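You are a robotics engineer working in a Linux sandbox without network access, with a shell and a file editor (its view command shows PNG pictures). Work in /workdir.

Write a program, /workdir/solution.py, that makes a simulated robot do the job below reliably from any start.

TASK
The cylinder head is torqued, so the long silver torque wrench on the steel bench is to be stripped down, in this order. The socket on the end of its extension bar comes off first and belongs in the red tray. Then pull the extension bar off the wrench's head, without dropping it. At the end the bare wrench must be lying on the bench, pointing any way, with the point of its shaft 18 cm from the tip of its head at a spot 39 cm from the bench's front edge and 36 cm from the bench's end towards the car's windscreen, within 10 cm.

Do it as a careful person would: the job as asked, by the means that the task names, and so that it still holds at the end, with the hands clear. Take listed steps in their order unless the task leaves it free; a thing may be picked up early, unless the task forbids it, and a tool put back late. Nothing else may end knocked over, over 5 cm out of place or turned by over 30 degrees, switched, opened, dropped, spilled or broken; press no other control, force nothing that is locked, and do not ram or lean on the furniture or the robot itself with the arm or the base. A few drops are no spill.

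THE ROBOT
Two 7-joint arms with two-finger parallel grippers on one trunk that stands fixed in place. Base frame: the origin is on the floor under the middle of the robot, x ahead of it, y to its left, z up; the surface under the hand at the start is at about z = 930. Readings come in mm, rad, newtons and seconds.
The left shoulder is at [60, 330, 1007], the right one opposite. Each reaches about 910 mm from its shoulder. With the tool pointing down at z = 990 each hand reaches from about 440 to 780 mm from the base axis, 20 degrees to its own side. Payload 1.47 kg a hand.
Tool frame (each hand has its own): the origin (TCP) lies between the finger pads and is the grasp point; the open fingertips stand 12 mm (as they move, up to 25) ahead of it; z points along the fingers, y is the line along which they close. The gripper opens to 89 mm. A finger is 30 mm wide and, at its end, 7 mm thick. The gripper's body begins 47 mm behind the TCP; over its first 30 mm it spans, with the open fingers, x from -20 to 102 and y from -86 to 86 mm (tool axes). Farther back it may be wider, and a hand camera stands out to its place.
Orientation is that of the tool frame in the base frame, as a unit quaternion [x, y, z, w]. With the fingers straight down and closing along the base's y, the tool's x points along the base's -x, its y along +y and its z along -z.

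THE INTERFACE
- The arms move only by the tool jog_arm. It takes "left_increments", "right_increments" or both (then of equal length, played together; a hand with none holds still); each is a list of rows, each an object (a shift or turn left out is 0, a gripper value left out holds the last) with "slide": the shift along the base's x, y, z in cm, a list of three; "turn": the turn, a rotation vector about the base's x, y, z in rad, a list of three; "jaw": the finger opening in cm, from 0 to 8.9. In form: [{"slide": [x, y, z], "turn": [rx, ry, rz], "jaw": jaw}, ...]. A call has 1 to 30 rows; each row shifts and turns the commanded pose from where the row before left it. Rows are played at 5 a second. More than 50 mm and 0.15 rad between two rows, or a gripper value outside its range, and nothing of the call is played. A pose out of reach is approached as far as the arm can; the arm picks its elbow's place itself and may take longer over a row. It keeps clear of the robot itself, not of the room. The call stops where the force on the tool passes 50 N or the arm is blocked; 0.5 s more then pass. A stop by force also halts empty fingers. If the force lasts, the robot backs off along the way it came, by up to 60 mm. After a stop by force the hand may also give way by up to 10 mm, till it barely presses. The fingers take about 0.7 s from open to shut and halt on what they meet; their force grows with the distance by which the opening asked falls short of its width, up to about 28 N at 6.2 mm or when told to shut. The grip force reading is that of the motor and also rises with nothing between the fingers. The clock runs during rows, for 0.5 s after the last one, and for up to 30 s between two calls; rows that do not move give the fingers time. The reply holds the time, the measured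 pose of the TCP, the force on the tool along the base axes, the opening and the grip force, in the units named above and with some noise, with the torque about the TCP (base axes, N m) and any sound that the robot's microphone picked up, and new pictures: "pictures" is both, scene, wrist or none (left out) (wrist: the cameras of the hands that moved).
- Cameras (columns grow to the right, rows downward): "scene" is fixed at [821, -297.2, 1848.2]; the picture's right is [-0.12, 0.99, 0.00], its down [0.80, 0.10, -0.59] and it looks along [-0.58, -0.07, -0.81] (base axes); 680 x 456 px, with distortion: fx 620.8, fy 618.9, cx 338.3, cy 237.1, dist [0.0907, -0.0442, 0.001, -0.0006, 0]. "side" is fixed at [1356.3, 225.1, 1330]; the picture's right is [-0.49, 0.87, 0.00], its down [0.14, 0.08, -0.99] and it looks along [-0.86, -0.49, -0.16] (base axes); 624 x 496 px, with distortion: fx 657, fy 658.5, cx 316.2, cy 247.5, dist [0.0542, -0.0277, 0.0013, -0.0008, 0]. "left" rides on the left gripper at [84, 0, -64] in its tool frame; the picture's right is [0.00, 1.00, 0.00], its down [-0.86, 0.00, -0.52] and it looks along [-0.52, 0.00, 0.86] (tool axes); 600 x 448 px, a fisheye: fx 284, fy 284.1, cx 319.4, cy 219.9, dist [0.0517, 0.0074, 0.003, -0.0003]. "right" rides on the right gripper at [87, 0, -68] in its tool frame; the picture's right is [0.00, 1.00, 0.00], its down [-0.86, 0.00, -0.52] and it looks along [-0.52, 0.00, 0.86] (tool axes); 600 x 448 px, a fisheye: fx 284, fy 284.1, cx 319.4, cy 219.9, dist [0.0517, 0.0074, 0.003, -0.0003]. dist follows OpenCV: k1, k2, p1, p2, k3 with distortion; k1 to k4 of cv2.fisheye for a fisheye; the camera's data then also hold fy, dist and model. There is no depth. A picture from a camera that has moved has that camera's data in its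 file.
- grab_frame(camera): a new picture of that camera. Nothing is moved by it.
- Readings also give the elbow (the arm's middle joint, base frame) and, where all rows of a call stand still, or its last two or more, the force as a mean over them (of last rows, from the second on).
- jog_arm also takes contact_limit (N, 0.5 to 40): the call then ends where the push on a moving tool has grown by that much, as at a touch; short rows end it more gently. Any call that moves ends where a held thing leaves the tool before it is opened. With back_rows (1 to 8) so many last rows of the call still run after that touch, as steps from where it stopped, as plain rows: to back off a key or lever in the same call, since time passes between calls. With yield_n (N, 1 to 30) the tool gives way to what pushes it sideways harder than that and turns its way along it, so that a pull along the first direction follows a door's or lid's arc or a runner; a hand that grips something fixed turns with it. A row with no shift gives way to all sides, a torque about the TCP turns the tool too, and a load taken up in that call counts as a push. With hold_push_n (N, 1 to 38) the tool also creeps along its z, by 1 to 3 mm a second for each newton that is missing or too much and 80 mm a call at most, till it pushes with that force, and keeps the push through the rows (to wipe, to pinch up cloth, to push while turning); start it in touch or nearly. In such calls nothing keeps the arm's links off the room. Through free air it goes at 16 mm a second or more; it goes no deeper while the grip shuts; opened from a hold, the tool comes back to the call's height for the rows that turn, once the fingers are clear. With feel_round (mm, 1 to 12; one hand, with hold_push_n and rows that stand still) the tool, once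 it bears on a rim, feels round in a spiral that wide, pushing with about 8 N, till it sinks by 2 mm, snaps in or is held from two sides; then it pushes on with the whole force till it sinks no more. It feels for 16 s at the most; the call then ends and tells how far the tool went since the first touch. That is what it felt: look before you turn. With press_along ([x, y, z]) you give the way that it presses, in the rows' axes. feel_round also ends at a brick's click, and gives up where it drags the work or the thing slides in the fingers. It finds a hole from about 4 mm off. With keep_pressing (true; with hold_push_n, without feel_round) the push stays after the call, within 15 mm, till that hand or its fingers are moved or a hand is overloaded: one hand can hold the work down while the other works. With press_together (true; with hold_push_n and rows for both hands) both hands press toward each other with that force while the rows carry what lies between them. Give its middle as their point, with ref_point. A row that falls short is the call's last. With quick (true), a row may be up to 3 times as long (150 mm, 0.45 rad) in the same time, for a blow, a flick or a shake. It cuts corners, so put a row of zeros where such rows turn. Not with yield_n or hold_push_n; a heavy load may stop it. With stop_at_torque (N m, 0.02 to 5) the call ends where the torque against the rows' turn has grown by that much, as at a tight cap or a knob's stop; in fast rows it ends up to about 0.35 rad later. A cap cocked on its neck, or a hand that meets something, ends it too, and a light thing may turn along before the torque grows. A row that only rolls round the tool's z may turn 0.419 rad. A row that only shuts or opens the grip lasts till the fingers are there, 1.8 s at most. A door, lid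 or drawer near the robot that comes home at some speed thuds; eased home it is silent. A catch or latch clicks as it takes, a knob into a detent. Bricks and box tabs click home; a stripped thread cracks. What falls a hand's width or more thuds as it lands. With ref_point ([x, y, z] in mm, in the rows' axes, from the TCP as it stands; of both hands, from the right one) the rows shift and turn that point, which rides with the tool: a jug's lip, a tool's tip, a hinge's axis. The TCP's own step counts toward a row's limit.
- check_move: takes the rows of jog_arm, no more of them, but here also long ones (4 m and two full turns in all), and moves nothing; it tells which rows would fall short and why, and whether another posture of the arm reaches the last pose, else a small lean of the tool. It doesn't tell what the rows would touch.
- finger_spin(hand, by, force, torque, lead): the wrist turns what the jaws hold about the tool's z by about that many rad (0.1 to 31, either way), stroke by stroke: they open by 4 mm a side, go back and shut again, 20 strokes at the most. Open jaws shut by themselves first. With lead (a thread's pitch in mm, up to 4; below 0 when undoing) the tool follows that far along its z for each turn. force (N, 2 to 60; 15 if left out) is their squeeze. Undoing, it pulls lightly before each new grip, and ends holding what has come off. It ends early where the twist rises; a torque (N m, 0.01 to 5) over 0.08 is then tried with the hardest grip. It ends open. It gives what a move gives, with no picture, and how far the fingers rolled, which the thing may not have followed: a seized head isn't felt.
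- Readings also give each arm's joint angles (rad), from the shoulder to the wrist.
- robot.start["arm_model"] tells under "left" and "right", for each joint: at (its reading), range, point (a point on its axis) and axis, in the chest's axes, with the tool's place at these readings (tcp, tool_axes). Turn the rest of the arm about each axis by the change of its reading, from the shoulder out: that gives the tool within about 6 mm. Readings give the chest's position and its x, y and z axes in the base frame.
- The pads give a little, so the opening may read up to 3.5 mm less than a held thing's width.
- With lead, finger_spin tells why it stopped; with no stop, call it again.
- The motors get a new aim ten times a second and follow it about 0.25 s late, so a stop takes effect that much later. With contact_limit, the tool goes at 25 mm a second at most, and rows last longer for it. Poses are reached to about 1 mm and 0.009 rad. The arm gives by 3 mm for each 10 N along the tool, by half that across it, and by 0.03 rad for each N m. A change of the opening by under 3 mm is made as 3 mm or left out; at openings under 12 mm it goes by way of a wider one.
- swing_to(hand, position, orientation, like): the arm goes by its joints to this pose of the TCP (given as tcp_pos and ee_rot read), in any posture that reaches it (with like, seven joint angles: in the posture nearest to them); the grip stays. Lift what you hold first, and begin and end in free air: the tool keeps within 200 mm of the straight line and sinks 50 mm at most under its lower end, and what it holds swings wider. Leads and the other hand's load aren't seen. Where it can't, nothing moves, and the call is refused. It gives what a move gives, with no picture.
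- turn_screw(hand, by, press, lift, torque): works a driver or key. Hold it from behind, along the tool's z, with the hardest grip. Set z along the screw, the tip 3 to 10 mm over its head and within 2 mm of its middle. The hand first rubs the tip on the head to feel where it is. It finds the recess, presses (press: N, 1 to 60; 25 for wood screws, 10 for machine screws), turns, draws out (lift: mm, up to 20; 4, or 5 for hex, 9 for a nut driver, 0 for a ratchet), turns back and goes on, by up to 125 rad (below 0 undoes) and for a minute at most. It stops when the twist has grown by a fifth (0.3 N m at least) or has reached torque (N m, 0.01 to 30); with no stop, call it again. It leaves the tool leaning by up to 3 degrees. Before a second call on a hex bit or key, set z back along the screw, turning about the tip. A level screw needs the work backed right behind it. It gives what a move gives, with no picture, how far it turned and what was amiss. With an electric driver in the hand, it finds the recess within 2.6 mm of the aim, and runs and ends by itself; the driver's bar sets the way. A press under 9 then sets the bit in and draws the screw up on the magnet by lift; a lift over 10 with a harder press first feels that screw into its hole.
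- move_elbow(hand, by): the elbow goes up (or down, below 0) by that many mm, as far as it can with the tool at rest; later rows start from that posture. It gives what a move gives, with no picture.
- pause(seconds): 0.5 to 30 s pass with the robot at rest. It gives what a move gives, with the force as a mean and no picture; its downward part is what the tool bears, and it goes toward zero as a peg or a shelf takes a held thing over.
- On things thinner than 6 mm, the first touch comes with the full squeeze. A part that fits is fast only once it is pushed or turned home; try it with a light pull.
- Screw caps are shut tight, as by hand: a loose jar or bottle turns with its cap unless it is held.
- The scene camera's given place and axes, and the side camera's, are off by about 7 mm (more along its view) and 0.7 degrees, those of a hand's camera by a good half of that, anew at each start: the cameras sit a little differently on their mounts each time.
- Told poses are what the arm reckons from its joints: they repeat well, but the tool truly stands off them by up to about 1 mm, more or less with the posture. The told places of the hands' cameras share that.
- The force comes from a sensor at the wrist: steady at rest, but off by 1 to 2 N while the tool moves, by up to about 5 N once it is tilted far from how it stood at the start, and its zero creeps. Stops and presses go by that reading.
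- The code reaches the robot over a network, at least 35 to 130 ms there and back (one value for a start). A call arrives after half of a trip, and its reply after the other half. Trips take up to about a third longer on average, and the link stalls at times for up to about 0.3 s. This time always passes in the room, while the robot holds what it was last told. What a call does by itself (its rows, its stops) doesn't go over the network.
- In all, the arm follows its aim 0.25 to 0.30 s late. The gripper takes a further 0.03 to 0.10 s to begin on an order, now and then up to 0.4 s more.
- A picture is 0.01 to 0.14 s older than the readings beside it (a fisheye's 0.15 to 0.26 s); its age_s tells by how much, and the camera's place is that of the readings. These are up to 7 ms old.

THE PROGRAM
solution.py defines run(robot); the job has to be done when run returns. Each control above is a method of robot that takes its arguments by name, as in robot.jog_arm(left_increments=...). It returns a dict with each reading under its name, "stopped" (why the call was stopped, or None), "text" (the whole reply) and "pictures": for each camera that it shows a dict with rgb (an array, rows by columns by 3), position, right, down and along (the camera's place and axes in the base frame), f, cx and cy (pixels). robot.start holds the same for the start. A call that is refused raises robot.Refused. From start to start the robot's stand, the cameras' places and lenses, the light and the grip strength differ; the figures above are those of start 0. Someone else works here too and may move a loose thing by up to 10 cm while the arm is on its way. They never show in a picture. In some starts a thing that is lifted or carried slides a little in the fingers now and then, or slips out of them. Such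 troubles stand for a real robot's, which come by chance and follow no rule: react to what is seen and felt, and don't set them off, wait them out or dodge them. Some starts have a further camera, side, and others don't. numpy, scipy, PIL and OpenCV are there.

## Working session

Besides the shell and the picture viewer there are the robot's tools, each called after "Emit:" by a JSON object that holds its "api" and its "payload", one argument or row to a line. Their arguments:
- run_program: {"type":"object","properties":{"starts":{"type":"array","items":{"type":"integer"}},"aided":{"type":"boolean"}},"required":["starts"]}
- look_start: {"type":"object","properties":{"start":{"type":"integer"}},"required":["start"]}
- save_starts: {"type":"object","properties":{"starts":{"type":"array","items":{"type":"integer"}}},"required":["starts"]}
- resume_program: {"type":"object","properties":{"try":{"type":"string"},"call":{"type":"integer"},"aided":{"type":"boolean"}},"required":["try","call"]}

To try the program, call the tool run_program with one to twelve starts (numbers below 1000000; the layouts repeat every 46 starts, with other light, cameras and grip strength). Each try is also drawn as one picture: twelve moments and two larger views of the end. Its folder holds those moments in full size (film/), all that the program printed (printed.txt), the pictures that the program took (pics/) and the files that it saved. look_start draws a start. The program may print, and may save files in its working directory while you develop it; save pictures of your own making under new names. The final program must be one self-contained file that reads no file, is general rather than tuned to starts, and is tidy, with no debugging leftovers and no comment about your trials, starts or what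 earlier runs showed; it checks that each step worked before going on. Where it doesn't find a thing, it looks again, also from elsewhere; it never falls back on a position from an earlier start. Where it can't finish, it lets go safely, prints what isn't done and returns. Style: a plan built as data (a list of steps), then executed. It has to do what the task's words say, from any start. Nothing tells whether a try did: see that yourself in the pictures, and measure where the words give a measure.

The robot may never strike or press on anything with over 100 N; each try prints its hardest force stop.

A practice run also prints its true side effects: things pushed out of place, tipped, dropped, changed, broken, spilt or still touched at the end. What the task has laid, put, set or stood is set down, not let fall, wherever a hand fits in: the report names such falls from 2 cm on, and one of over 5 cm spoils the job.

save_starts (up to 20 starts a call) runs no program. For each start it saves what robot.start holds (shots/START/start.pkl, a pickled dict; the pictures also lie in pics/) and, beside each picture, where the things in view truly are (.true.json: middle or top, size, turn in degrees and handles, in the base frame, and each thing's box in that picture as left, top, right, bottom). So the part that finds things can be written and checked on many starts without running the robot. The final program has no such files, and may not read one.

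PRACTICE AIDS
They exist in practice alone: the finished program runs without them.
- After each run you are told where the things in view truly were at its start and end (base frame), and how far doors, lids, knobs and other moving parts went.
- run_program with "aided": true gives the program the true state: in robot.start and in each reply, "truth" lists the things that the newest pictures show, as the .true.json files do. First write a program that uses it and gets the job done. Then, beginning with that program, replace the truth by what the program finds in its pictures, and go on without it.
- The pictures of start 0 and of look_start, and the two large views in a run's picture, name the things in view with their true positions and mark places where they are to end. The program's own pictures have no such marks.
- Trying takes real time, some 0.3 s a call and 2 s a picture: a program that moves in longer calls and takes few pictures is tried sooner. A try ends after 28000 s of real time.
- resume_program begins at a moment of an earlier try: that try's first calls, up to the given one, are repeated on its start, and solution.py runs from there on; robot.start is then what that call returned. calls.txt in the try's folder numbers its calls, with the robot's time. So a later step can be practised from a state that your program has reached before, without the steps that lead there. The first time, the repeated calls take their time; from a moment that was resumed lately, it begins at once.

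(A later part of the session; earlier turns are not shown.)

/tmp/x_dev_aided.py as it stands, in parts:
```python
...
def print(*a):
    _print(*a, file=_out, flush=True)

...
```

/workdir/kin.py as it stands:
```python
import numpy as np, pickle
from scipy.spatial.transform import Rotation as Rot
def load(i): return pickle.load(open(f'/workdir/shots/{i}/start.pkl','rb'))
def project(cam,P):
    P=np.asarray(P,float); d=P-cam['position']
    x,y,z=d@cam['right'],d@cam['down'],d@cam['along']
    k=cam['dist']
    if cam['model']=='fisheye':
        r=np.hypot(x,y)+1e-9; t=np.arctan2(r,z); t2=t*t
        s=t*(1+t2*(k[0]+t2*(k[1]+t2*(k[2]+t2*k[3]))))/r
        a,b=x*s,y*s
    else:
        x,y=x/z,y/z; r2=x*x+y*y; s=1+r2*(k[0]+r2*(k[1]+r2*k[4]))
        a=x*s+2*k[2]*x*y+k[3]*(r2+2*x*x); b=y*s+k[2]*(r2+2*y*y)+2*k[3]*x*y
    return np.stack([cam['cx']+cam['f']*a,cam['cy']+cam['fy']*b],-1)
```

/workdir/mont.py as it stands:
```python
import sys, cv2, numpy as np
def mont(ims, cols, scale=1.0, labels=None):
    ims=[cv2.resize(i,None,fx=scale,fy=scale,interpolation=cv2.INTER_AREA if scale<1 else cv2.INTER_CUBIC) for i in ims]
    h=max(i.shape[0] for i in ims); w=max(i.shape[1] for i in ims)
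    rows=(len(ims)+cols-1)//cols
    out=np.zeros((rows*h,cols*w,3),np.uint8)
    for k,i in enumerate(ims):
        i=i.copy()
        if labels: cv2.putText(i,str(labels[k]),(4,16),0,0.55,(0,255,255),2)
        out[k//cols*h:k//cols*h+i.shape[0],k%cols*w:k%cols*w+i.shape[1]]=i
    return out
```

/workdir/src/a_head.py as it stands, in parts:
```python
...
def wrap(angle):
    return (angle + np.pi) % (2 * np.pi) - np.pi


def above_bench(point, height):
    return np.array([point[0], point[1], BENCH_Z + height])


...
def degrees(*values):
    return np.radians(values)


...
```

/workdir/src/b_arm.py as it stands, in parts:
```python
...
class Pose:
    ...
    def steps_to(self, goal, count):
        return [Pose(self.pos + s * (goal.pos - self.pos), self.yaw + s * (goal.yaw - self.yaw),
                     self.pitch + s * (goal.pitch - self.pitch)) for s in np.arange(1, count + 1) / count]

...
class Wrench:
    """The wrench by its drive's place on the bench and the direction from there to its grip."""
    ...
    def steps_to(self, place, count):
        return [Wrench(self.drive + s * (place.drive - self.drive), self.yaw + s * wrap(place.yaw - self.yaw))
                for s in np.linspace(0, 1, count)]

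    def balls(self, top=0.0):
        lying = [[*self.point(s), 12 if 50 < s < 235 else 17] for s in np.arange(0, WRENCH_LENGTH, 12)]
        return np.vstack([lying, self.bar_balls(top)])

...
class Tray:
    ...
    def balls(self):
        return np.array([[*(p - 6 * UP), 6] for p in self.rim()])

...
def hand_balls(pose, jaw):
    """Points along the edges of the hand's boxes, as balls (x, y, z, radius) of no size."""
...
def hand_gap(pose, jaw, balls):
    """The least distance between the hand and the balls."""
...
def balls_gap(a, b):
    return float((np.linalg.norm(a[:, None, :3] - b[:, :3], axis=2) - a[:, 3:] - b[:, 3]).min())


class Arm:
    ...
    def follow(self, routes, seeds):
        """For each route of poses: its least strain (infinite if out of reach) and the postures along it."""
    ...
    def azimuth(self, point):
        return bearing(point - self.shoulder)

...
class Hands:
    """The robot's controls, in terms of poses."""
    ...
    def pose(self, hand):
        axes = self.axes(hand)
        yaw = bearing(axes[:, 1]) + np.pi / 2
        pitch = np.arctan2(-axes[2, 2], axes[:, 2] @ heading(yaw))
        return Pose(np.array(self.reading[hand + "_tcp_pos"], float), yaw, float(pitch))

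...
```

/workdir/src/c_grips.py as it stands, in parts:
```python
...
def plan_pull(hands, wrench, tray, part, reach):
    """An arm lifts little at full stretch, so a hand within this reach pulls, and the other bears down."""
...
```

```bash
cd /workdir && cat src/x_fault.py summ2.py ds2.py; for s in 4 6; do echo == $s; cat runs/015_start$s/dev.txt | cut -c1-260; done
```

```text
# ---------------- dev only
import pickle, time
KNOWN = {}
LOG = []
_out = open("dev.txt", "w")
np.set_printoptions(precision=2, suppress=True, linewidth=200)
def note(*a):
    print(*[round(float(x), 2) if isinstance(x, (float, np.floating)) else x for x in a], file=_out, flush=True)

def dev_hook(job):
    play = job.hands.play
    def logged(rows, **options):
        r = play(rows, **options)
        t = job.hands.reading["text"]
        if "short" in t or r or "thud" in t:
            note("   REPLY", round(job.hands.reading["clock"]), [l[:400] for l in t.split("\n") if "short" in l or "stopped" in l or "thud" in l], {h: (job.hands.pose(h).pos, job.hands.width(h)) for h in rows})
        return r
    job.hands.play = logged
    hands = job.hands
    def seen(r):
        for t in r.get("truth", []):
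            key = t["name"] if t["name"] != "cam bearing cap" else t["name"] + str(t["yaw"])
            if key in KNOWN and "centre" in t and np.linalg.norm(np.subtract(t["centre"], KNOWN[key]["centre"])) > 8 and t["name"] not in ("torque wrench grip", "old head bolt"):
                note("   MOVED", round(hands.reading["clock"], 1), key, KNOWN[key]["centre"], "->", t["centre"], t.get("yaw"), t.get("tilt"))
            KNOWN[key] = t
    seen(hands.robot.start)
    def picture(hand):
        hands.reading = hands.robot.pause(seconds=0.5)
        r = hands.robot.grab_frame(camera=hand)
        p = r["pictures"][hand]
        seen(r)
        LOG.append({"hand": hand, "pic": {k: v for k, v in p.items()}, "truth": dict(KNOWN), "stack": job.top, "mounts": dict(job.mounts),
                    "reading": {k: v for k, v in hands.reading.items() if k not in ("pictures", "text")}})
        pickle.dump(LOG[-1], open(f"log{len(LOG) - 1:02d}.pkl", "wb"))
        note("   pic", len(LOG) - 1, hand)
        return p
    hands.picture = picture

def debug_grips(job):
    f = lambda g: (g.hand, np.degrees([wrap(g.pose.yaw - job.hands.arms[g.hand].azimuth(job.wrench.drive)), g.pose.pitch]).round(), round(g.cost, 2))
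    note("grips", *f(job.steady), *f(job.pull))

import os, copy
_hook = dev_hook
START = int(os.getcwd().split("start")[-1]) if "start" in os.getcwd() else 0
FAULTS = eval(open("/workdir/faults.txt").read())
def dev_hook(job):
    _hook(job); hands = job.hands
    fault = FAULTS.get(START); note("FAULT", fault)
    if not fault: return
    kind, *arg = fault
    state = {"armed": True}
    play = hands.play
    import inspect
    def within(name): return any(f.function == name for f in inspect.stack())
    def slip(hand, rows, share):
        own = rows[hand]; k = max(int(len(own) * share), 1)
        play({hand: own[:k] + [{"jaw": (hands.width(hand) + 8) / 10}, {}, {}]})
        play({hand: [{"slide": [0, 0, 3.5 if kind == "wrench slip" else 0]}]})
        play({hand: [{"jaw": 0}, {}, {}]}); note("SLIPPED")
        return "the held thing left the tool"
    def faulty(rows, **options):
        hand = list(rows)[0]
        if state["armed"]:
            if kind == "socket slip" and within("put_socket") and not within("set_down"):
                state["armed"] = False; return slip(hand, rows, arg[0])
            if kind == "bar slip" and within("stand_part"):
                state["armed"] = False; return slip(hand, rows, arg[0])
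            if kind == "wrench slip" and within("carry_wrench") and hands.width(hand) < 25 and len(rows[hand]) > 5 and hands.pose(hand).pos[2] > 970:
                state["armed"] = False; return slip(hand, rows, arg[0])
            if kind == "pull slip" and within("pull_apart") and len(job.mounted) == arg[0] and abs(hands.force(job.pull.hand)[2]) > 10:
                state["armed"] = False; h = job.pull.hand
                play({h: [{"jaw": 3.5}, {}, {}, {"slide": [0, 0, 3]}, {"slide": [0, 0, 3]}, {"jaw": 0}, {}, {"slide": [0, 0, 0]}]}); note("SLIPPED"); return None
        return play(rows, **options)
    hands.play = faulty
    def before(step, name, fn):
        acts = PLAN[step].actions; k = [a.__name__ for a in acts].index(name); a = acts[k]
        def wrapped(job):
            if state["armed"]:
                state["armed"] = False; fn()
            a(job)
        wrapped.__name__ = name; acts[k] = wrapped
    def move_wrench():
        stale, views = job.wrench, job.views
        place = replace(stale, yaw=stale.yaw + np.radians(arg[4])).marked_at(stale.point(MARK) + [arg[2], arg[3], 0])
        job.carry_wrench([place], [0.0]); job.rest(); job.wrench = stale; note("MOVED BY DEV")
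    def fake_wrench():
        job.wrench = replace(job.wrench, drive=job.wrench.drive + [arg[2], arg[3], 0])
    def fake_tray():
        job.tray = replace(job.tray, middle=job.tray.middle + [arg[2], arg[3], 0])
    if kind == "move wrench": before(arg[0], arg[1], move_wrench)
    if kind == "fake wrench": before(arg[0], arg[1], fake_wrench)
    if kind == "fake tray": before(arg[0], arg[1], fake_tray)
import sys,glob,re,os
for d in sorted(glob.glob(f'/workdir/runs/{sys.argv[1]}_*'),key=os.path.getmtime):
    t=open(d+'/dev.txt').read() if os.path.exists(d+'/dev.txt') else ''
    g=lambda k:[l[len(k):].strip() for l in t.split('\n') if l.startswith(k)]
    print(d.split('_')[-1],'|',open(d+'/printed.txt').read().strip().replace('\n',' // ')[:400],'| peak',[p.split()[3] for p in g('pulled')],'down',[re.findall(r'(-?[\d.]+)\s*\]',p)[0] for p in g('set down')],'off',g('off spot')[-1:], 'short',t.count('out of reach'))
import pickle,glob,types,numpy as np,cv2,os
os.chdir('/tmp'); import sys; sys.path.insert(0,'/workdir')
import solution as S
os.chdir('/workdir')
from kin import load
from mont import mont
N={}
S.note=lambda k,*a:N.__setitem__(k,a)
def save(im,name='m.png'): cv2.imwrite('/workdir/'+name,im[...,::-1] if im.ndim==3 else im)
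def log(run,k): return pickle.load(open(f'/workdir/runs/{run}/log{k:02d}.pkl','rb'))
_J=S.Job(types.SimpleNamespace(start=load(0)))
def view(run,k,mounts=None):
    l=log(run,k); _J.hands.reading=l['reading']; v=S.View(l['pic'],l['hand'],_J.hands); v.remount((mounts or l['mounts'])[l['hand']]); return v
def pics(run,ks,cols=2): save(mont([log(run,k)['pic']['rgb'] for k in ks],cols))
def last_mounts(run): return pickle.load(open(sorted(glob.glob(f'/workdir/runs/{run}/log*.pkl'))[-1],'rb'))['mounts']
== 4
FAULT ('move wrench', 1, 'line_up', 60, 70, 0)
-- 0 survey
   pic 0 left
   pic 1 right
   pic 2 left
   pic 3 right
   pic 4 left
   pic 5 right
bench 1.55
tray 1.66
shaft 1.05
wrench 0.37 [356.46 491.72] -45.2
survey [601.74 452.96 930.  ] [358.35 300.39 930.  ] [356.46 491.72 930.  ]
-- 22 back_off
-- 22 study_wrench
   pic 6 left
   pic 7 left
   pic 8 left
shaft 0.82
wrench 0.54 [355.59 495.08] -45.54
-- 38 choose_grips
grips right [22.  9.] 0.24 left [60. 90.] 0.0
-- 38 line_up
carry left [464.15 384.45 959.  ] [524.15 454.45 999.  ] [314.46 314.46  90.  ]
   pic 9 left
unmoved 1.12
took 21.6 [0.2 0.1 0. ]
lowered [524.9 455.  958.9] [-3.3 -1.3 -3.7]
MOVED BY DEV
   MOVED 80.8 extension bar [355.0, 495.0, 1024.0] -> [417.0, 568.0, 1024.0] -46.0 1
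   MOVED 80.8 socket [356.0, 496.0, 1091.0] -> [418.0, 568.0, 1091.0] -46.0 1
   MOVED 80.8 torque wrench [463.0, 386.0, 956.0] -> [524.0, 457.0, 956.0] -46.0 1
   pic 10 left
   pic 11 right
unmoved 94.26
-- 82 back_off
-- 92 study_wrench
   pic 12 left
   pic 13 left
   pic 14 left
shaft 0.65
wrench 0.53 [416.94 566.68] -46.13
-- 110 choose_grips
carry left [524.36 454.94 959.  ] [434.36 364.94 999.  ] [313.87 313.87  90.  ]
   pic 15 left
unmoved 0.71
took 21.2 [0.4 0.2 0.2]
lowered [435.3 365.3 960. ] [-4.6 -0.3 -0.5]
   MOVED 143.6 extension bar [417.0, 568.0, 1024.0] -> [327.0, 479.0, 1024.0] -46.0 1
   MOVED 143.6 socket [418.0, 568.0, 1091.0] -> [328.0, 480.0, 1091.0] -46.0 1
   MOVED 143.6 torque wrench [524.0, 457.0, 956.0] -> [433.0, 367.0, 956.0] -46.0 1
   pic 16 left
   pic 17 left
   pic 18 left
shaft 0.88
wrench 0.52 [328.44 478.37] -46.97
grips right [28.  9.] 0.12 left [75. 90.] 0.0
-- 153 line_up
   pic 19 left
   pic 20 right
unmoved 0.71
-- 167 hold_bar
-- 173 grip_top_part
took 23.2 [-1.2 -0.3  0.2]
-- 178 pull_apart
pulled True 12.0 26.39 21.3 23.2
-- 197 back_off
-- 197 regain_socket
-- 197 put_socket
   MOVED 202.2 socket [328.0, 480.0, 1091.0] -> [332.0, 289.0, 1075.0] -127.0 1
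   pic 21 left
tray 1.66
   REPLY 207 ["stopped in row 11 (left hand): the force on the tool changed by as much as was asked; the commanded pose now lies on the row's line, as far along as the tool got"] {'left': (array([358.1, 300.7, 968.1]), 23.2)}
set down True [-0.25  0.31  2.1 ] 23.2
-- 211 look_in_tray
   MOVED 217.5 socket [332.0, 289.0, 1075.0] -> [359.0, 301.0, 953.0] -127.0 0
   pic 22 left
tray 1.68
standing 0.69
-- 218 back_off
-- 218 study_wrench
   pic 23 left
   pic 24 left
   pic 25 left
shaft 0.88
wrench 0.47 [328.59 479.91] -47.14
-- 230 choose_grips
grips right [-22.  26.] 0.25 left [ 60. 102.] 0.02
-- 230 line_up
   REPLY 242 ['right hand out of reach, approached as far as the arm can: row 20 (row 20: the arm would meet the other arm; short by 4.0 mm and 0.0 rad)'] {'right': (array([ 243.5,  216.3, 1100.4]), 88.8)}
-- 242 back_off
-- 252 study_wrench
   pic 26 left
   pic 27 left
   pic 28 left
shaft 0.88
wrench 0.46 [328.55 479.89] -47.14
-- 270 choose_grips
grips right [-22.  26.] 0.25 left [ 60. 102.] 0.02
-- 270 line_up
   REPLY 281 ['right hand out of reach, approached as far as the arm can: row 20 (row 20: the arm would meet the other arm; short by 7.0 mm and 0.017 rad)'] {'right': (array([ 243.9,  214. , 1102. ]), 88.8)}
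-- 281 back_off
-- 292 study_wrench
   pic 29 left
   pic 30 left
   pic 31 left
shaft 0.84
wrench 0.44 [328.79 479.45] -46.97
-- 310 choose_grips
grips right [-22.  26.] 0.25 left [ 60. 102.] 0.02
-- 310 line_up
   REPLY 321 ['right hand out of reach, approached as far as the arm can: row 20 (row 20: the arm would meet the other arm; short by 11.0 mm and 0.017 rad)'] {'right': (array([ 245.9,  211.1, 1102.1]), 88.8)}
-- 321 back_off
-- 331 study_wrench
   pic 32 left
   pic 33 left
   pic 34 left
shaft 0.84
wrench 0.46 [328.18 479.58] -46.8
-- 349 choose_grips
grips right [-22.  26.] 0.25 left [ 75. 102.] 0.02
-- 349 line_up
   REPLY 360 ['right hand out of reach, approached as far as the arm can: row 20 (row 20: the arm would meet the other arm; short by 16.0 mm and 0.035 rad)'] {'right': (array([ 247.2,  206.8, 1103.3]), 88.8)}
-- 360 back_off
-- 370 study_wrench
   pic 35 left
   pic 36 left
   pic 37 left
shaft 0.89
wrench 0.45 [328.01 479.52] -46.62
-- 388 choose_grips
grips right [-22.  26.] 0.25 left [ 75. 102.] 0.02
-- 388 line_up
   REPLY 399 ['right hand out of reach, approached as far as the arm can: row 20 (row 20: the arm would meet the other arm; short by 16.0 mm and 0.035 rad)'] {'right': (array([ 247.7,  207.5, 1102.7]), 88.8)}
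-- 399 back_off
-- 409 back_off
-- 409 rest
== 6
FAULT ('move wrench', 1, 'line_up', 50, -80, 10)
-- 0 survey
   pic 0 left
   pic 1 right
   pic 2 left
   pic 3 right
   pic 4 left
   pic 5 right
bench 1.2
tray 1.68
shaft 0.99
wrench 0.44 [ 426.42 -426.81] -135.6
survey [ 401.39 -676.51  930.  ] [ 230.32 -428.79  930.  ] [ 426.42 -426.81  930.  ]
-- 21 back_off
-- 21 study_wrench
   pic 6 right
   pic 7 right
   pic 8 right
shaft 0.96
wrench 0.57 [ 425.06 -426.13] -135.03
-- 38 choose_grips
grips left [-28.   4.] 0.07 right [-75.  90.] 0.0
-- 38 line_up
carry right [ 315.41 -535.68  959.  ] [ 364.87 -615.23  999.  ] [224.97 234.97  90.  ]
   pic 9 right
unmoved 1.0
took 21.3 [-1.   1.4  0. ]
lowered [ 365.1 -615.5  958.5] [-2.9  2.3 -2.8]
MOVED BY DEV
   MOVED 82.0 extension bar [425.0, -426.0, 1024.0] -> [455.0, -489.0, 1024.0] -125.0 1
   MOVED 82.0 socket [425.0, -427.0, 1091.0] -> [456.0, -490.0, 1091.0] -125.0 1
   MOVED 82.0 torque wrench [315.0, -534.0, 956.0] -> [365.0, -614.0, 956.0] -125.0 1
   pic 10 left
   pic 11 right
unmoved 70.99
-- 83 back_off
-- 91 study_wrench
   pic 12 right
   pic 13 right
   pic 14 right
shaft 0.93
wrench 0.49 [ 456.27 -488.55] -125.37
-- 110 choose_grips
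grips left [17.  4.] 2.88 right [-30.  90.] 0.0
-- 110 line_up
   pic 15 left
   pic 16 right
unmoved 0.71
-- 127 hold_bar
-- 133 grip_top_part
took 23.1 [-0.3  0.   0.1]
-- 138 pull_apart
pulled True 14.0 30.38 21.6 23.1
-- 159 back_off
-- 159 regain_socket
-- 159 put_socket
   MOVED 162.9 socket [456.0, -490.0, 1091.0] -> [212.0, -405.0, 1075.0] -126.0 1
   pic 17 right
tray 1.69
   REPLY 168 ["stopped in row 12 (right hand): the force on the tool changed by as much as was asked; the commanded pose now lies on the row's line, as far along as the tool got"] {'right': (array([ 230.1, -428.7,  968. ]), 23.1)}
set down True [-0.22  0.09  2.  ] 23.1
-- 171 look_in_tray
   MOVED 180.1 socket [212.0, -405.0, 1075.0] -> [229.0, -428.0, 953.0] -126.0 0
   pic 18 right
tray 1.69
standing 0.7
-- 180 back_off
-- 180 study_wrench
   pic 19 right
   pic 20 right
   pic 21 right
shaft 0.9
wrench 0.47 [ 454.47 -485.96] -124.85
-- 193 choose_grips
carry right [ 361.89 -618.9   959.  ] [ 361.89 -468.9   999.  ] [235.15 235.15 105.  ]
   pic 22 right
unmoved 2.06
took 21.3 [-0.2  0.7  0.3]
   REPLY 216 ["stopped in row 11 (right hand): the force on the tool changed by as much as was asked; the commanded pose now lies on the row's line, as far along as the tool got"] {'right': (array([ 362.8, -469.6,  961.6]), 21.3)}
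lowered [ 362.8 -469.6  961.6] [ 0.  -0.1 -9.5]
   MOVED 225.6 extension bar [454.0, -488.0, 1024.0] -> [454.0, -338.0, 1024.0] -125.0 1
   MOVED 225.6 torque wrench [365.0, -613.0, 956.0] -> [366.0, -464.0, 956.0] -125.0 1
   pic 23 right
   pic 24 right
   pic 25 right
shaft 1.0
wrench 0.49 [ 454.74 -337.34] -124.62
grips left [38. 26.] 0.17 right [ 15. 102.] 0.02
-- 236 line_up
   REPLY 249 ['left hand out of reach, approached as far as the arm can: row 23 (row 23: the arm would meet the other arm; short by 25.0 mm and 0.0 rad)'] {'left': (array([ 332.9, -287.5, 1048.3]), 88.5)}
-- 249 back_off
-- 256 study_wrench
   pic 26 right
   pic 27 right
   pic 28 right
shaft 0.99
wrench 0.51 [ 454.78 -337.27] -124.62
-- 275 choose_grips
grips left [38. 26.] 0.17 right [ 15. 102.] 0.02
-- 275 line_up
   REPLY 288 ['left hand out of reach, approached as far as the arm can: row 23 (row 23: the arm would meet the other arm; short by 27.0 mm and 0.0 rad)'] {'left': (array([ 332. , -288.1, 1048.4]), 88.5)}
-- 288 back_off
-- 294 study_wrench
   pic 29 right
   pic 30 right
   pic 31 right
shaft 0.99
wrench 0.5 [ 454.82 -337.21] -124.62
-- 311 choose_grips
grips left [38. 26.] 0.17 right [ 15. 102.] 0.02
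-- 311 line_up
   REPLY 324 ['left hand out of reach, approached as far as the arm can: row 23 (row 23: the arm would meet the other arm; short by 26.0 mm and 0.0 rad)'] {'left': (array([ 332.5, -287.3, 1047.9]), 88.5)}
-- 324 back_off
-- 330 study_wrench
   pic 32 right
   pic 33 right
   pic 34 right
shaft 1.0
wrench 0.49 [ 454.33 -336.17] -124.97
-- 347 choose_grips
grips left [38. 26.] 0.17 right [ 15. 102.] 0.02
-- 347 line_up
   REPLY 360 ['left hand out of reach, approached as far as the arm can: row 23 (row 23: the arm would meet the other arm; short by 28.0 mm and 0.0 rad)'] {'left': (array([ 332.2, -285.3, 1049.3]), 88.5)}
-- 360 back_off
-- 367 study_wrench
   pic 35 right
   pic 36 right
   pic 37 right
shaft 0.97
wrench 0.5 [ 453.75 -336.36] -124.4
-- 384 choose_grips
grips left [38. 26.] 0.17 right [ 15. 102.] 0.02
-- 384 line_up
   REPLY 396 ['left hand out of reach, approached as far as the arm can: row 23 (row 23: the arm would meet the other arm; short by 26.0 mm and 0.0 rad)'] {'left': (array([ 332.6, -284.5, 1048.7]), 88.5)}
-- 396 back_off
-- 403 back_off
-- 403 rest
```

```bash
cd /workdir && ls runs/015_start4 runs/015_start4/film | head -80; grep -n "would meet" runs/015_start4/calls.txt | head -3; sed -n 1,5p runs/015_start4/calls.txt; cat kin.py | head -30
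```

```text
runs/015_start4:
calls.txt
dev.txt
film
film.png
log00.pkl
log01.pkl
log02.pkl
log03.pkl
log04.pkl
log05.pkl
log06.pkl
log07.pkl
log08.pkl
log09.pkl
log10.pkl
log11.pkl
log12.pkl
log13.pkl
log14.pkl
log15.pkl
log16.pkl
log17.pkl
log18.pkl
log19.pkl
log20.pkl
log21.pkl
log22.pkl
log23.pkl
log24.pkl
log25.pkl
log26.pkl
log27.pkl
log28.pkl
log29.pkl
log30.pkl
log31.pkl
log32.pkl
log33.pkl
log34.pkl
log35.pkl
log36.pkl
log37.pkl
pics
printed.txt
solution.py

runs/015_start4/film:
00_0s.png
01_17s.png
02_51s.png
03_71s.png
04_91s.png
05_126s.png
06_152s.png
07_197s.png
08_234s.png
09_281s.png
10_353s.png
11_415s.png
1 6.0 s jog_arm
2 7.0 s pause
3 7.1 s grab_frame
4 8.2 s pause
5 8.3 s grab_frame
import numpy as np, pickle
from scipy.spatial.transform import Rotation as Rot
def load(i): return pickle.load(open(f'/workdir/shots/{i}/start.pkl','rb'))
def project(cam,P):
    P=np.asarray(P,float); d=P-cam['position']
    x,y,z=d@cam['right'],d@cam['down'],d@cam['along']
    k=cam['dist']
    if cam['model']=='fisheye':
        r=np.hypot(x,y)+1e-9; t=np.arctan2(r,z); t2=t*t
        s=t*(1+t2*(k[0]+t2*(k[1]+t2*(k[2]+t2*k[3]))))/r
        a,b=x*s,y*s
    else:
        x,y=x/z,y/z; r2=x*x+y*y; s=1+r2*(k[0]+r2*(k[1]+r2*k[4]))
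        a=x*s+2*k[2]*x*y+k[3]*(r2+2*x*x); b=y*s+k[2]*(r2+2*y*y)+2*k[3]*x*y
    return np.stack([cam['cx']+cam['f']*a,cam['cy']+cam['fy']*b],-1)
```

```bash
cd /workdir && for s in 2 3; do echo == $s; grep -v "pic " runs/015_start$s/dev.txt | cut -c1-220 | sed -n 14,90p; cat runs/015_start$s/printed.txt; done
```

```text
== 2
-- 43 line_up
unmoved 0.71
-- 60 hold_bar
-- 66 grip_top_part
took 23.1 [ 0.9  2.7 -0.4]
-- 72 pull_apart
pulled True 12.0 21.82 20.6 23.1
-- 90 back_off
-- 90 regain_socket
-- 90 put_socket
   REPLY 92 ['heard: thud, thud'] {'left': (array([ 527.4,   50.9, 1132.9]), 31.2)}
   REPLY 93 ['heard: thud'] {'left': (array([ 527.4,   50.9, 1132.9]), 31.2)}
SLIPPED
-- 95 back_off
-- 95 regain_socket
   MOVED 105.6 socket [602.0, 49.0, 1091.0] -> [591.0, 361.0, 11.0] 133.0 90
change 0.36 [1037.  -49.  945.]
change 0.34 [932. 596. 945.]
change 0.32 [1055. -484.  945.]
standing 0.17
lying 0.29 [1045.3   -85.54  947.  ] 2.01
standing 0.28
lying 0.37 [886.22 586.9  947.  ] 2.44
tray 1.71
-- 183 back_off
-- 183 regain_socket
change 0.35 [932. 596. 945.]
change 0.34 [1037.  -49.  945.]
change 0.3 [1055. -484.  945.]
standing 0.29
lying 0.37 [886.22 586.9  947.  ] 2.44
tray 1.71
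-- 249 back_off
-- 249 regain_socket
change 0.36 [1037.  -49.  945.]
change 0.36 [932. 596. 945.]
change 0.28 [1055. -487.  945.]
standing 0.17
lying 0.29 [1043.48  -85.59  947.  ] 1.92
standing 0.27
lying 0.38 [886.22 586.9  947.  ] 2.44
tray 1.71
-- 331 back_off
-- 331 regain_socket
change 0.38 [932. 596. 945.]
change 0.34 [1037.  -49.  945.]
change 0.33 [1055. -484.  945.]
change 0.25 [1046.  392.  945.]
standing 0.28
lying 0.36 [885.07 587.86 947.  ] 2.44
tray 1.71
-- 398 back_off
-- 398 back_off
-- 398 rest
put_socket: the held thing left the tool
The socket has slipped out of the fingers.
regain_socket: the fingers cannot get at the socket
regain_socket: the fingers cannot get at the socket
regain_socket: the fingers cannot get at the socket
regain_socket: the fingers cannot get at the socket
Not done: put the socket in the red tray; pull the extension bar off the wrench; lay the wrench at its spot; look the work over and take the hands clear
== 3
-- 43 line_up
unmoved 1.5
-- 62 hold_bar
-- 68 grip_top_part
took 23.2 [-1.5 -0.1 -0.3]
-- 73 pull_apart
pulled True 10.0 23.57 18.8 23.2
-- 92 back_off
-- 92 regain_socket
-- 92 put_socket
   REPLY 95 ['heard: thud'] {'right': (array([ 252. , -401.8, 1099.1]), 30.7)}
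SLIPPED
-- 97 back_off
-- 97 regain_socket
   MOVED 108.3 socket [425.0, -427.0, 1091.0] -> [244.0, -400.0, 953.0] -135.0 0
change 0.71 [ 241.92 -410.21  945.  ]
change 0.27 [ -58.08 -722.21  945.  ]
standing 0.63
tray 1.68
took 23.2 [0.1 0.  0.2]
-- 158 put_socket
   MOVED 161.1 socket [244.0, -400.0, 953.0] -> [233.0, -427.0, 1079.0] -175.0 1
tray 1.64
   REPLY 166 ["stopped in row 13 (right hand): the force on the tool changed by as much as was asked; the commanded pose now lies on the row's line, as far along as the tool got"] {'right': (array([ 231.8, -428.1,  963.9
set down True [ 0.63 -0.56 -2.1 ] 23.2
-- 171 look_in_tray
   MOVED 175.0 socket [233.0, -427.0, 1079.0] -> [232.0, -428.0, 953.0] -175.0 0
tray 1.68
standing 0.69
-- 175 back_off
-- 175 study_wrench
shaft 1.04
wrench 0.49 [ 425.11 -425.89] -135.2
-- 188 choose_grips
grips left [18. 26.] 0.23 right [ 30. 102.] 0.02
-- 188 line_up
unmoved 2.24
-- 204 press_head
   REPLY 214 ["stopped in row 7 (left hand): the force on the tool changed by as much as was asked; the commanded pose now lies on the row's line, as far along as the tool got"] {'left': (array([ 388.4, -439.8,  985.6]),
pressed at [-0.23 -0.08  0.16]
-- 214 grip_top_part
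took 16.4 [-1.  -1.   0.4]
-- 219 pull_apart
pulled True 12.0 30.15 23.0 16.4
-- 237 back_off
-- 237 stand_part
stand at [ 545.11 -365.89 1024.  ]
   REPLY 243 ["stopped in row 12 (right hand): the force on the tool changed by as much as was asked; the commanded pose now lies on the row's line, as far along as the tool got"] {'right': (array([ 544.8, -366.4, 1023.3
set down True [-0.31 -0.51 -0.7 ] 16.4
-- 247 back_off
-- 247 study_wrench
   MOVED 255.0 extension bar [425.0, -427.0, 1024.0] -> [544.0, -367.0, 992.0] -125.0 0
shaft 0.98
wrench 0.55 [ 425.27 -426.02] -135.03
-- 265 check_spot
off spot 151.46
-- 265 lay_wrench_at_spot
carry right [ 292.28 -558.89  959.  ] [ 379.84 -706.83  999.  ] [224.97 224.97  90.  ]
unmoved 2.55
took 21.1 [ 0.2 -0.4  0.1]
lowered [ 380.4 -707.5  959.3] [-0.5  0.1  3.1]
-- 297 study_wrench
   MOVED 302.7 torque wrench [316.0, -536.0, 956.0] -> [404.0, -684.0, 956.0] -135.0 1
shaft 0.92
wrench 0.5 [ 510.95 -573.55] -134.45
-- 313 check_spot
off spot 21.2
-- 313 back_off
-- 313 look_in_tray
tray 1.66
standing 0.69
-- 318 finish
-- 323 back_off
put_socket: the held thing left the tool
The socket has slipped out of the fingers.
Done.
```

```bash
cd /workdir && python -c "
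import cv2,numpy as np,glob
a=cv2.imread('runs/015_start4/film/09_281s.png'); print(a.shape)
print(glob.glob('runs/015_start6/film/*'))
"; 
```

```text
(400, 640, 3)
['runs/015_start6/film/06_148s.png', 'runs/015_start6/film/05_125s.png', 'runs/015_start6/film/02_52s.png', 'runs/015_start6/film/07_192s.png', 'runs/015_start6/film/01_17s.png', 'runs/015_start6/film/03_72s.png', 'runs/015_start6/film/08_229s.png', 'runs/015_start6/film/00_0s.png', 'runs/015_start6/film/09_274s.png', 'runs/015_start6/film/10_346s.png', 'runs/015_start6/film/11_409s.png', 'runs/015_start6/film/04_95s.png']
```

View /workdir/runs/015_start4/film/09_281s.png

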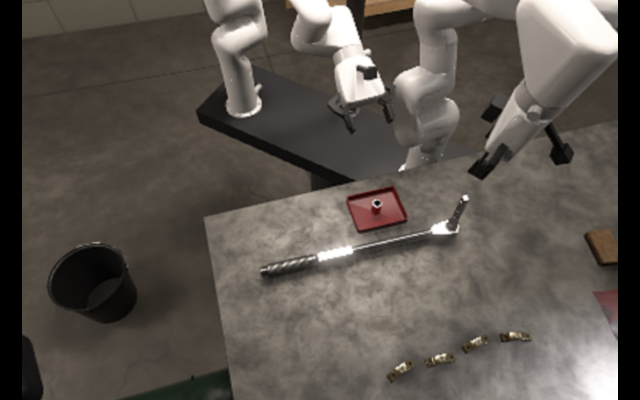

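```bash
cd /workdir && cat > t_gap.py <<'EOF'
import numpy as np, types, time
from ds2 import S, log
from kin import load
np.set_printoptions(precision=0,suppress=True,linewidth=200)
def case(start,drive,yaw,tray,tyaw,part):
    H=S.Hands(types.SimpleNamespace(start=load(start)))
    w=S.Wrench(S.above_bench(drive,0),np.radians(yaw)); t=S.Tray(S.above_bench(tray,0),np.radians(tyaw))
    t0=time.time(); st,pu=S.plan_pull(H,w,t,part,670); 
    print(start,part.name,st.hand,round(st.cost,2),np.degrees([S.wrap(st.pose.yaw-H.arms[st.hand].azimuth(w.drive)),st.pose.pitch]),round(time.time()-t0,1),'s')
    arm=H.arms[st.hand]; parm=H.arms[pu.hand]
    pb=parm.balls(pu.postures[0]); ph=S.hand_balls(pu.route[0],89)
    poses=[p for a,b in zip(st.route[:2],st.route[1:3]) for p in a.steps_to(b,6)]
    _,tr=arm.follow([poses],st.postures[:1])
    for p,q in zip(poses,tr[0]):
        print('  ',p.pos,'hand-arm',round(S.hand_gap(p,89,pb)),'hand-foot',round(S.hand_gap(p,89,parm.foot)),'arm-arm',round(S.balls_gap(arm.balls(q),pb)),'hand-hand',round(S.hand_gap(p,89,ph)),'arm-hand',round(S.balls_gap(arm.balls(q),ph)))
case(4,(328.6,479.9),-47.1,(358,300),-45,S.BAR)
case(6,(454.7,-337.3),-124.6,(230,-428),-135,S.BAR)
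case(4,(355.6,495),-45.5,(358,300),-45,S.BAR)
case(4,(355.6,495),-45.5,(358,300),-45,S.SOCKET)
case(6,(425,-426),-135,(230,-428),-135,S.BAR)
case(6,(425,-426),-135,(230,-428),-135,S.SOCKET)
case(2,(602,49),-90,(465,-90),-90,S.BAR)
case(2,(602,49),-90,(465,-90),-90,S.SOCKET)
EOF
python t_gap.py
```

```text
4 extension bar right 0.25 [-22.  26.] 1.1 s
   [ 526. -350. 1225.] hand-arm 521 hand-foot 600 arm-arm 534 hand-hand 635 arm-hand 700
   [ 469. -236. 1200.] hand-arm 439 hand-foot 518 arm-arm 502 hand-hand 572 arm-hand 651
   [ 413. -122. 1175.] hand-arm 373 hand-foot 431 arm-arm 438 hand-hand 474 arm-hand 603
   [ 356.   -7. 1150.] hand-arm 281 hand-foot 316 arm-arm 373 hand-hand 383 arm-hand 547
   [ 299.  107. 1125.] hand-arm 172 hand-foot 200 arm-arm 299 hand-hand 311 arm-hand 479
   [ 242.  221. 1100.] hand-arm 64 hand-foot 92 arm-arm 214 hand-hand 229 arm-hand 399
   [ 251.  249. 1087.] hand-arm 53 hand-foot 76 arm-arm 191 hand-hand 208 arm-hand 371
   [ 260.  276. 1073.] hand-arm 43 hand-foot 66 arm-arm 170 hand-hand 181 arm-hand 344
   [ 270.  304. 1060.] hand-arm 42 hand-foot 57 arm-arm 150 hand-hand 156 arm-hand 320
   [ 279.  332. 1047.] hand-arm 44 hand-foot 54 arm-arm 133 hand-hand 135 arm-hand 297
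   [ 288.  360. 1034.] hand-arm 44 hand-foot 55 arm-arm 119 hand-hand 118 arm-hand 274
   [ 297.  388. 1020.] hand-arm 42 hand-foot 48 arm-arm 106 hand-hand 107 arm-hand 250
6 extension bar left 0.17 [38. 26.] 1.2 s
   [ 535.  353. 1225.] hand-arm 423 hand-foot 576 arm-arm 472 hand-hand 390 arm-hand 460
   [ 487.  242. 1200.] hand-arm 351 hand-foot 470 arm-arm 414 hand-hand 351 arm-hand 422
   [ 439.  132. 1175.] hand-arm 284 hand-foot 381 arm-arm 354 hand-hand 284 arm-hand 392
   [ 391.   21. 1150.] hand-arm 224 hand-foot 309 arm-arm 293 hand-hand 213 arm-hand 365
   [ 343.  -90. 1125.] hand-arm 162 hand-foot 224 arm-arm 230 hand-hand 175 arm-hand 338
   [ 295. -200. 1100.] hand-arm 62 hand-foot 124 arm-arm 162 hand-hand 150 arm-hand 312
   [ 305. -223. 1087.] hand-arm 59 hand-foot 115 arm-arm 139 hand-hand 137 arm-hand 292
   [ 315. -245. 1073.] hand-arm 49 hand-foot 101 arm-arm 118 hand-hand 122 arm-hand 275
   [ 325. -268. 1060.] hand-arm 34 hand-foot 88 arm-arm 98 hand-hand 110 arm-hand 259
   [ 335. -290. 1047.] hand-arm 18 hand-foot 77 arm-arm 80 hand-hand 104 arm-hand 245
   [ 345. -313. 1034.] hand-arm 1 hand-foot 62 arm-arm 63 hand-hand 104 arm-hand 232
   [ 354. -335. 1020.] hand-arm -16 hand-foot 48 arm-arm 49 hand-hand 111 arm-hand 218
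4 extension bar right 0.69 [ 8. 31.] 2.0 s
   [ 534. -352. 1225.] hand-arm 651 hand-foot 698 arm-arm 519 hand-hand 722 arm-hand 735
   [ 484. -241. 1200.] hand-arm 550 hand-foot 586 arm-arm 517 hand-hand 617 arm-hand 684
   [ 435. -130. 1175.] hand-arm 445 hand-foot 473 arm-arm 464 hand-hand 521 arm-hand 633
   [ 385.  -19. 1150.] hand-arm 335 hand-foot 365 arm-arm 395 hand-hand 435 arm-hand 576
   [ 336.   93. 1125.] hand-arm 230 hand-foot 261 arm-arm 315 hand-hand 335 arm-hand 507
   [ 286.  204. 1100.] hand-arm 130 hand-foot 157 arm-arm 226 hand-hand 249 arm-hand 424
   [ 299.  235. 1087.] hand-arm 123 hand-foot 145 arm-arm 201 hand-hand 219 arm-hand 391
   [ 312.  265. 1074.] hand-arm 120 hand-foot 133 arm-arm 179 hand-hand 189 arm-hand 360
   [ 325.  296. 1061.] hand-arm 122 hand-foot 128 arm-arm 160 hand-hand 162 arm-hand 331
   [ 338.  326. 1048.] hand-arm 127 hand-foot 129 arm-arm 146 hand-hand 139 arm-hand 302
   [ 351.  357. 1035.] hand-arm 133 hand-foot 136 arm-arm 135 hand-hand 123 arm-hand 276
   [ 364.  387. 1022.] hand-arm 144 hand-foot 144 arm-arm 129 hand-hand 113 arm-hand 253
4 socket right 0.24 [22.  9.] 0.4 s
   [ 532. -352. 1225.] hand-arm 669 hand-foot 699 arm-arm 534 hand-hand 717 arm-hand 752
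   [ 481. -240. 1200.] hand-arm 563 hand-foot 587 arm-arm 534 hand-hand 621 arm-hand 703
   [ 430. -128. 1175.] hand-arm 455 hand-foot 477 arm-arm 497 hand-hand 518 arm-hand 651
   [ 379.  -16. 1150.] hand-arm 349 hand-foot 371 arm-arm 433 hand-hand 426 arm-hand 588
   [ 328.   96. 1125.] hand-arm 245 hand-foot 259 arm-arm 361 hand-hand 348 arm-hand 513
   [ 277.  208. 1100.] hand-arm 140 hand-foot 151 arm-arm 281 hand-hand 267 arm-hand 425
   [ 291.  242. 1091.] hand-arm 137 hand-foot 143 arm-arm 259 hand-hand 237 arm-hand 390
   [ 304.  276. 1083.] hand-arm 130 hand-foot 136 arm-arm 240 hand-hand 210 arm-hand 357
   [ 318.  309. 1074.] hand-arm 128 hand-foot 131 arm-arm 224 hand-hand 187 arm-hand 326
   [ 332.  343. 1065.] hand-arm 132 hand-foot 133 arm-arm 210 hand-hand 168 arm-hand 297
   [ 345.  377. 1056.] hand-arm 142 hand-foot 142 arm-arm 197 hand-hand 148 arm-hand 270
   [ 359.  411. 1048.] hand-arm 155 hand-foot 155 arm-arm 188 hand-hand 120 arm-hand 248
6 extension bar left 0.23 [18. 26.] 1.2 s
   [ 531.  351. 1225.] hand-arm 521 hand-foot 602 arm-arm 536 hand-hand 560 arm-hand 624
   [ 479.  239. 1200.] hand-arm 447 hand-foot 521 arm-arm 513 hand-hand 478 arm-hand 585
   [ 427.  127. 1175.] hand-arm 388 hand-foot 442 arm-arm 452 hand-hand 383 arm-hand 542
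   [ 375.   14. 1150.] hand-arm 284 hand-foot 329 arm-arm 388 hand-hand 307 arm-hand 491
   [ 323.  -98. 1125.] hand-arm 178 hand-foot 219 arm-arm 314 hand-hand 249 arm-hand 428
   [ 271. -210. 1100.] hand-arm 74 hand-foot 113 arm-arm 229 hand-hand 189 arm-hand 356
   [ 282. -240. 1087.] hand-arm 62 hand-foot 101 arm-arm 202 hand-hand 167 arm-hand 325
   [ 294. -270. 1073.] hand-arm 56 hand-foot 92 arm-arm 177 hand-hand 148 arm-hand 295
   [ 306. -300. 1060.] hand-arm 56 hand-foot 86 arm-arm 156 hand-hand 126 arm-hand 268
   [ 317. -330. 1047.] hand-arm 62 hand-foot 88 arm-arm 136 hand-hand 106 arm-hand 243
   [ 329. -359. 1034.] hand-arm 54 hand-foot 83 arm-arm 120 hand-hand 95 arm-hand 221
   [ 340. -389. 1020.] hand-arm 42 hand-foot 79 arm-arm 108 hand-hand 95 arm-hand 204
6 socket left 0.07 [-28.   4.] 0.4 s
   [ 542.  357. 1225.] hand-arm 678 hand-foot 713 arm-arm 536 hand-hand 656 arm-hand 722
   [ 502.  250. 1200.] hand-arm 584 hand-foot 609 arm-arm 536 hand-hand 562 arm-hand 674
   [ 461.  143. 1175.] hand-arm 487 hand-foot 507 arm-arm 536 hand-hand 468 arm-hand 620
   [ 420.   36. 1150.] hand-arm 392 hand-foot 410 arm-arm 485 hand-hand 382 arm-hand 557
   [ 380.  -71. 1125.] hand-arm 296 hand-foot 311 arm-arm 417 hand-hand 314 arm-hand 484
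   [ 339. -178. 1100.] hand-arm 204 hand-foot 215 arm-arm 344 hand-hand 241 arm-hand 400
   [ 354. -206. 1090.] hand-arm 204 hand-foot 212 arm-arm 330 hand-hand 219 arm-hand 373
   [ 369. -233. 1080.] hand-arm 202 hand-foot 209 arm-arm 318 hand-hand 199 arm-hand 348
   [ 384. -260. 1071.] hand-arm 202 hand-foot 207 arm-arm 307 hand-hand 183 arm-hand 324
   [ 399. -287. 1061.] hand-arm 206 hand-foot 209 arm-arm 298 hand-hand 171 arm-hand 302
   [ 413. -314. 1051.] hand-arm 213 hand-foot 214 arm-arm 291 hand-hand 154 arm-hand 282
   [ 428. -341. 1041.] hand-arm 223 hand-foot 224 arm-arm 285 hand-hand 134 arm-hand 265
2 extension bar right 0.17 [57. 26.] 0.5 s
   [ 584. -400. 1225.] hand-arm 502 hand-foot 806 arm-arm 504 hand-hand 356 arm-hand 477
   [ 584. -337. 1200.] hand-arm 455 hand-foot 754 arm-arm 497 hand-hand 304 arm-hand 448
   [ 584. -273. 1175.] hand-arm 403 hand-foot 702 arm-arm 490 hand-hand 249 arm-hand 406
   [ 584. -210. 1150.] hand-arm 355 hand-foot 652 arm-arm 467 hand-hand 199 arm-hand 356
   [ 584. -146. 1125.] hand-arm 314 hand-foot 605 arm-arm 430 hand-hand 149 arm-hand 301
   [ 585.  -83. 1100.] hand-arm 281 hand-foot 561 arm-arm 391 hand-hand 87 arm-hand 247
   [ 588.  -81. 1087.] hand-arm 289 hand-foot 561 arm-arm 393 hand-hand 88 arm-hand 247
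   [ 592.  -79. 1073.] hand-arm 298 hand-foot 561 arm-arm 395 hand-hand 91 arm-hand 245
   [ 595.  -78. 1060.] hand-arm 307 hand-foot 561 arm-arm 398 hand-hand 97 arm-hand 243
   [ 599.  -76. 1047.] hand-arm 316 hand-foot 562 arm-arm 401 hand-hand 103 arm-hand 242
   [ 602.  -74. 1034.] hand-arm 326 hand-foot 562 arm-arm 404 hand-hand 111 arm-hand 241
   [ 605.  -73. 1020.] hand-arm 336 hand-foot 563 arm-arm 407 hand-hand 120 arm-hand 241
2 socket right 0.16 [28.  4.] 1.3 s
   [ 579. -391. 1225.] hand-arm 520 hand-foot 755 arm-arm 532 hand-hand 351 arm-hand 455
   [ 574. -319. 1200.] hand-arm 469 hand-foot 697 arm-arm 532 hand-hand 294 arm-hand 419
   [ 570. -247. 1175.] hand-arm 418 hand-foot 638 arm-arm 512 hand-hand 228 arm-hand 380
   [ 566. -175. 1150.] hand-arm 372 hand-foot 582 arm-arm 475 hand-hand 170 arm-hand 338
   [ 561. -103. 1125.] hand-arm 331 hand-foot 529 arm-arm 437 hand-hand 129 arm-hand 292
   [ 557.  -31. 1100.] hand-arm 292 hand-foot 481 arm-arm 398 hand-hand 95 arm-hand 244
   [ 558.  -30. 1090.] hand-arm 297 hand-foot 480 arm-arm 401 hand-hand 97 arm-hand 244
   [ 559.  -29. 1080.] hand-arm 302 hand-foot 479 arm-arm 404 hand-hand 100 arm-hand 245
   [ 560.  -29. 1071.] hand-arm 308 hand-foot 478 arm-arm 407 hand-hand 104 arm-hand 246
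   [ 561.  -28. 1061.] hand-arm 313 hand-foot 478 arm-arm 411 hand-hand 108 arm-hand 247
   [ 562.  -27. 1051.] hand-arm 318 hand-foot 478 arm-arm 414 hand-hand 114 arm-hand 249
   [ 563.  -27. 1041.] hand-arm 324 hand-foot 478 arm-arm 418 hand-hand 119 arm-hand 251
```

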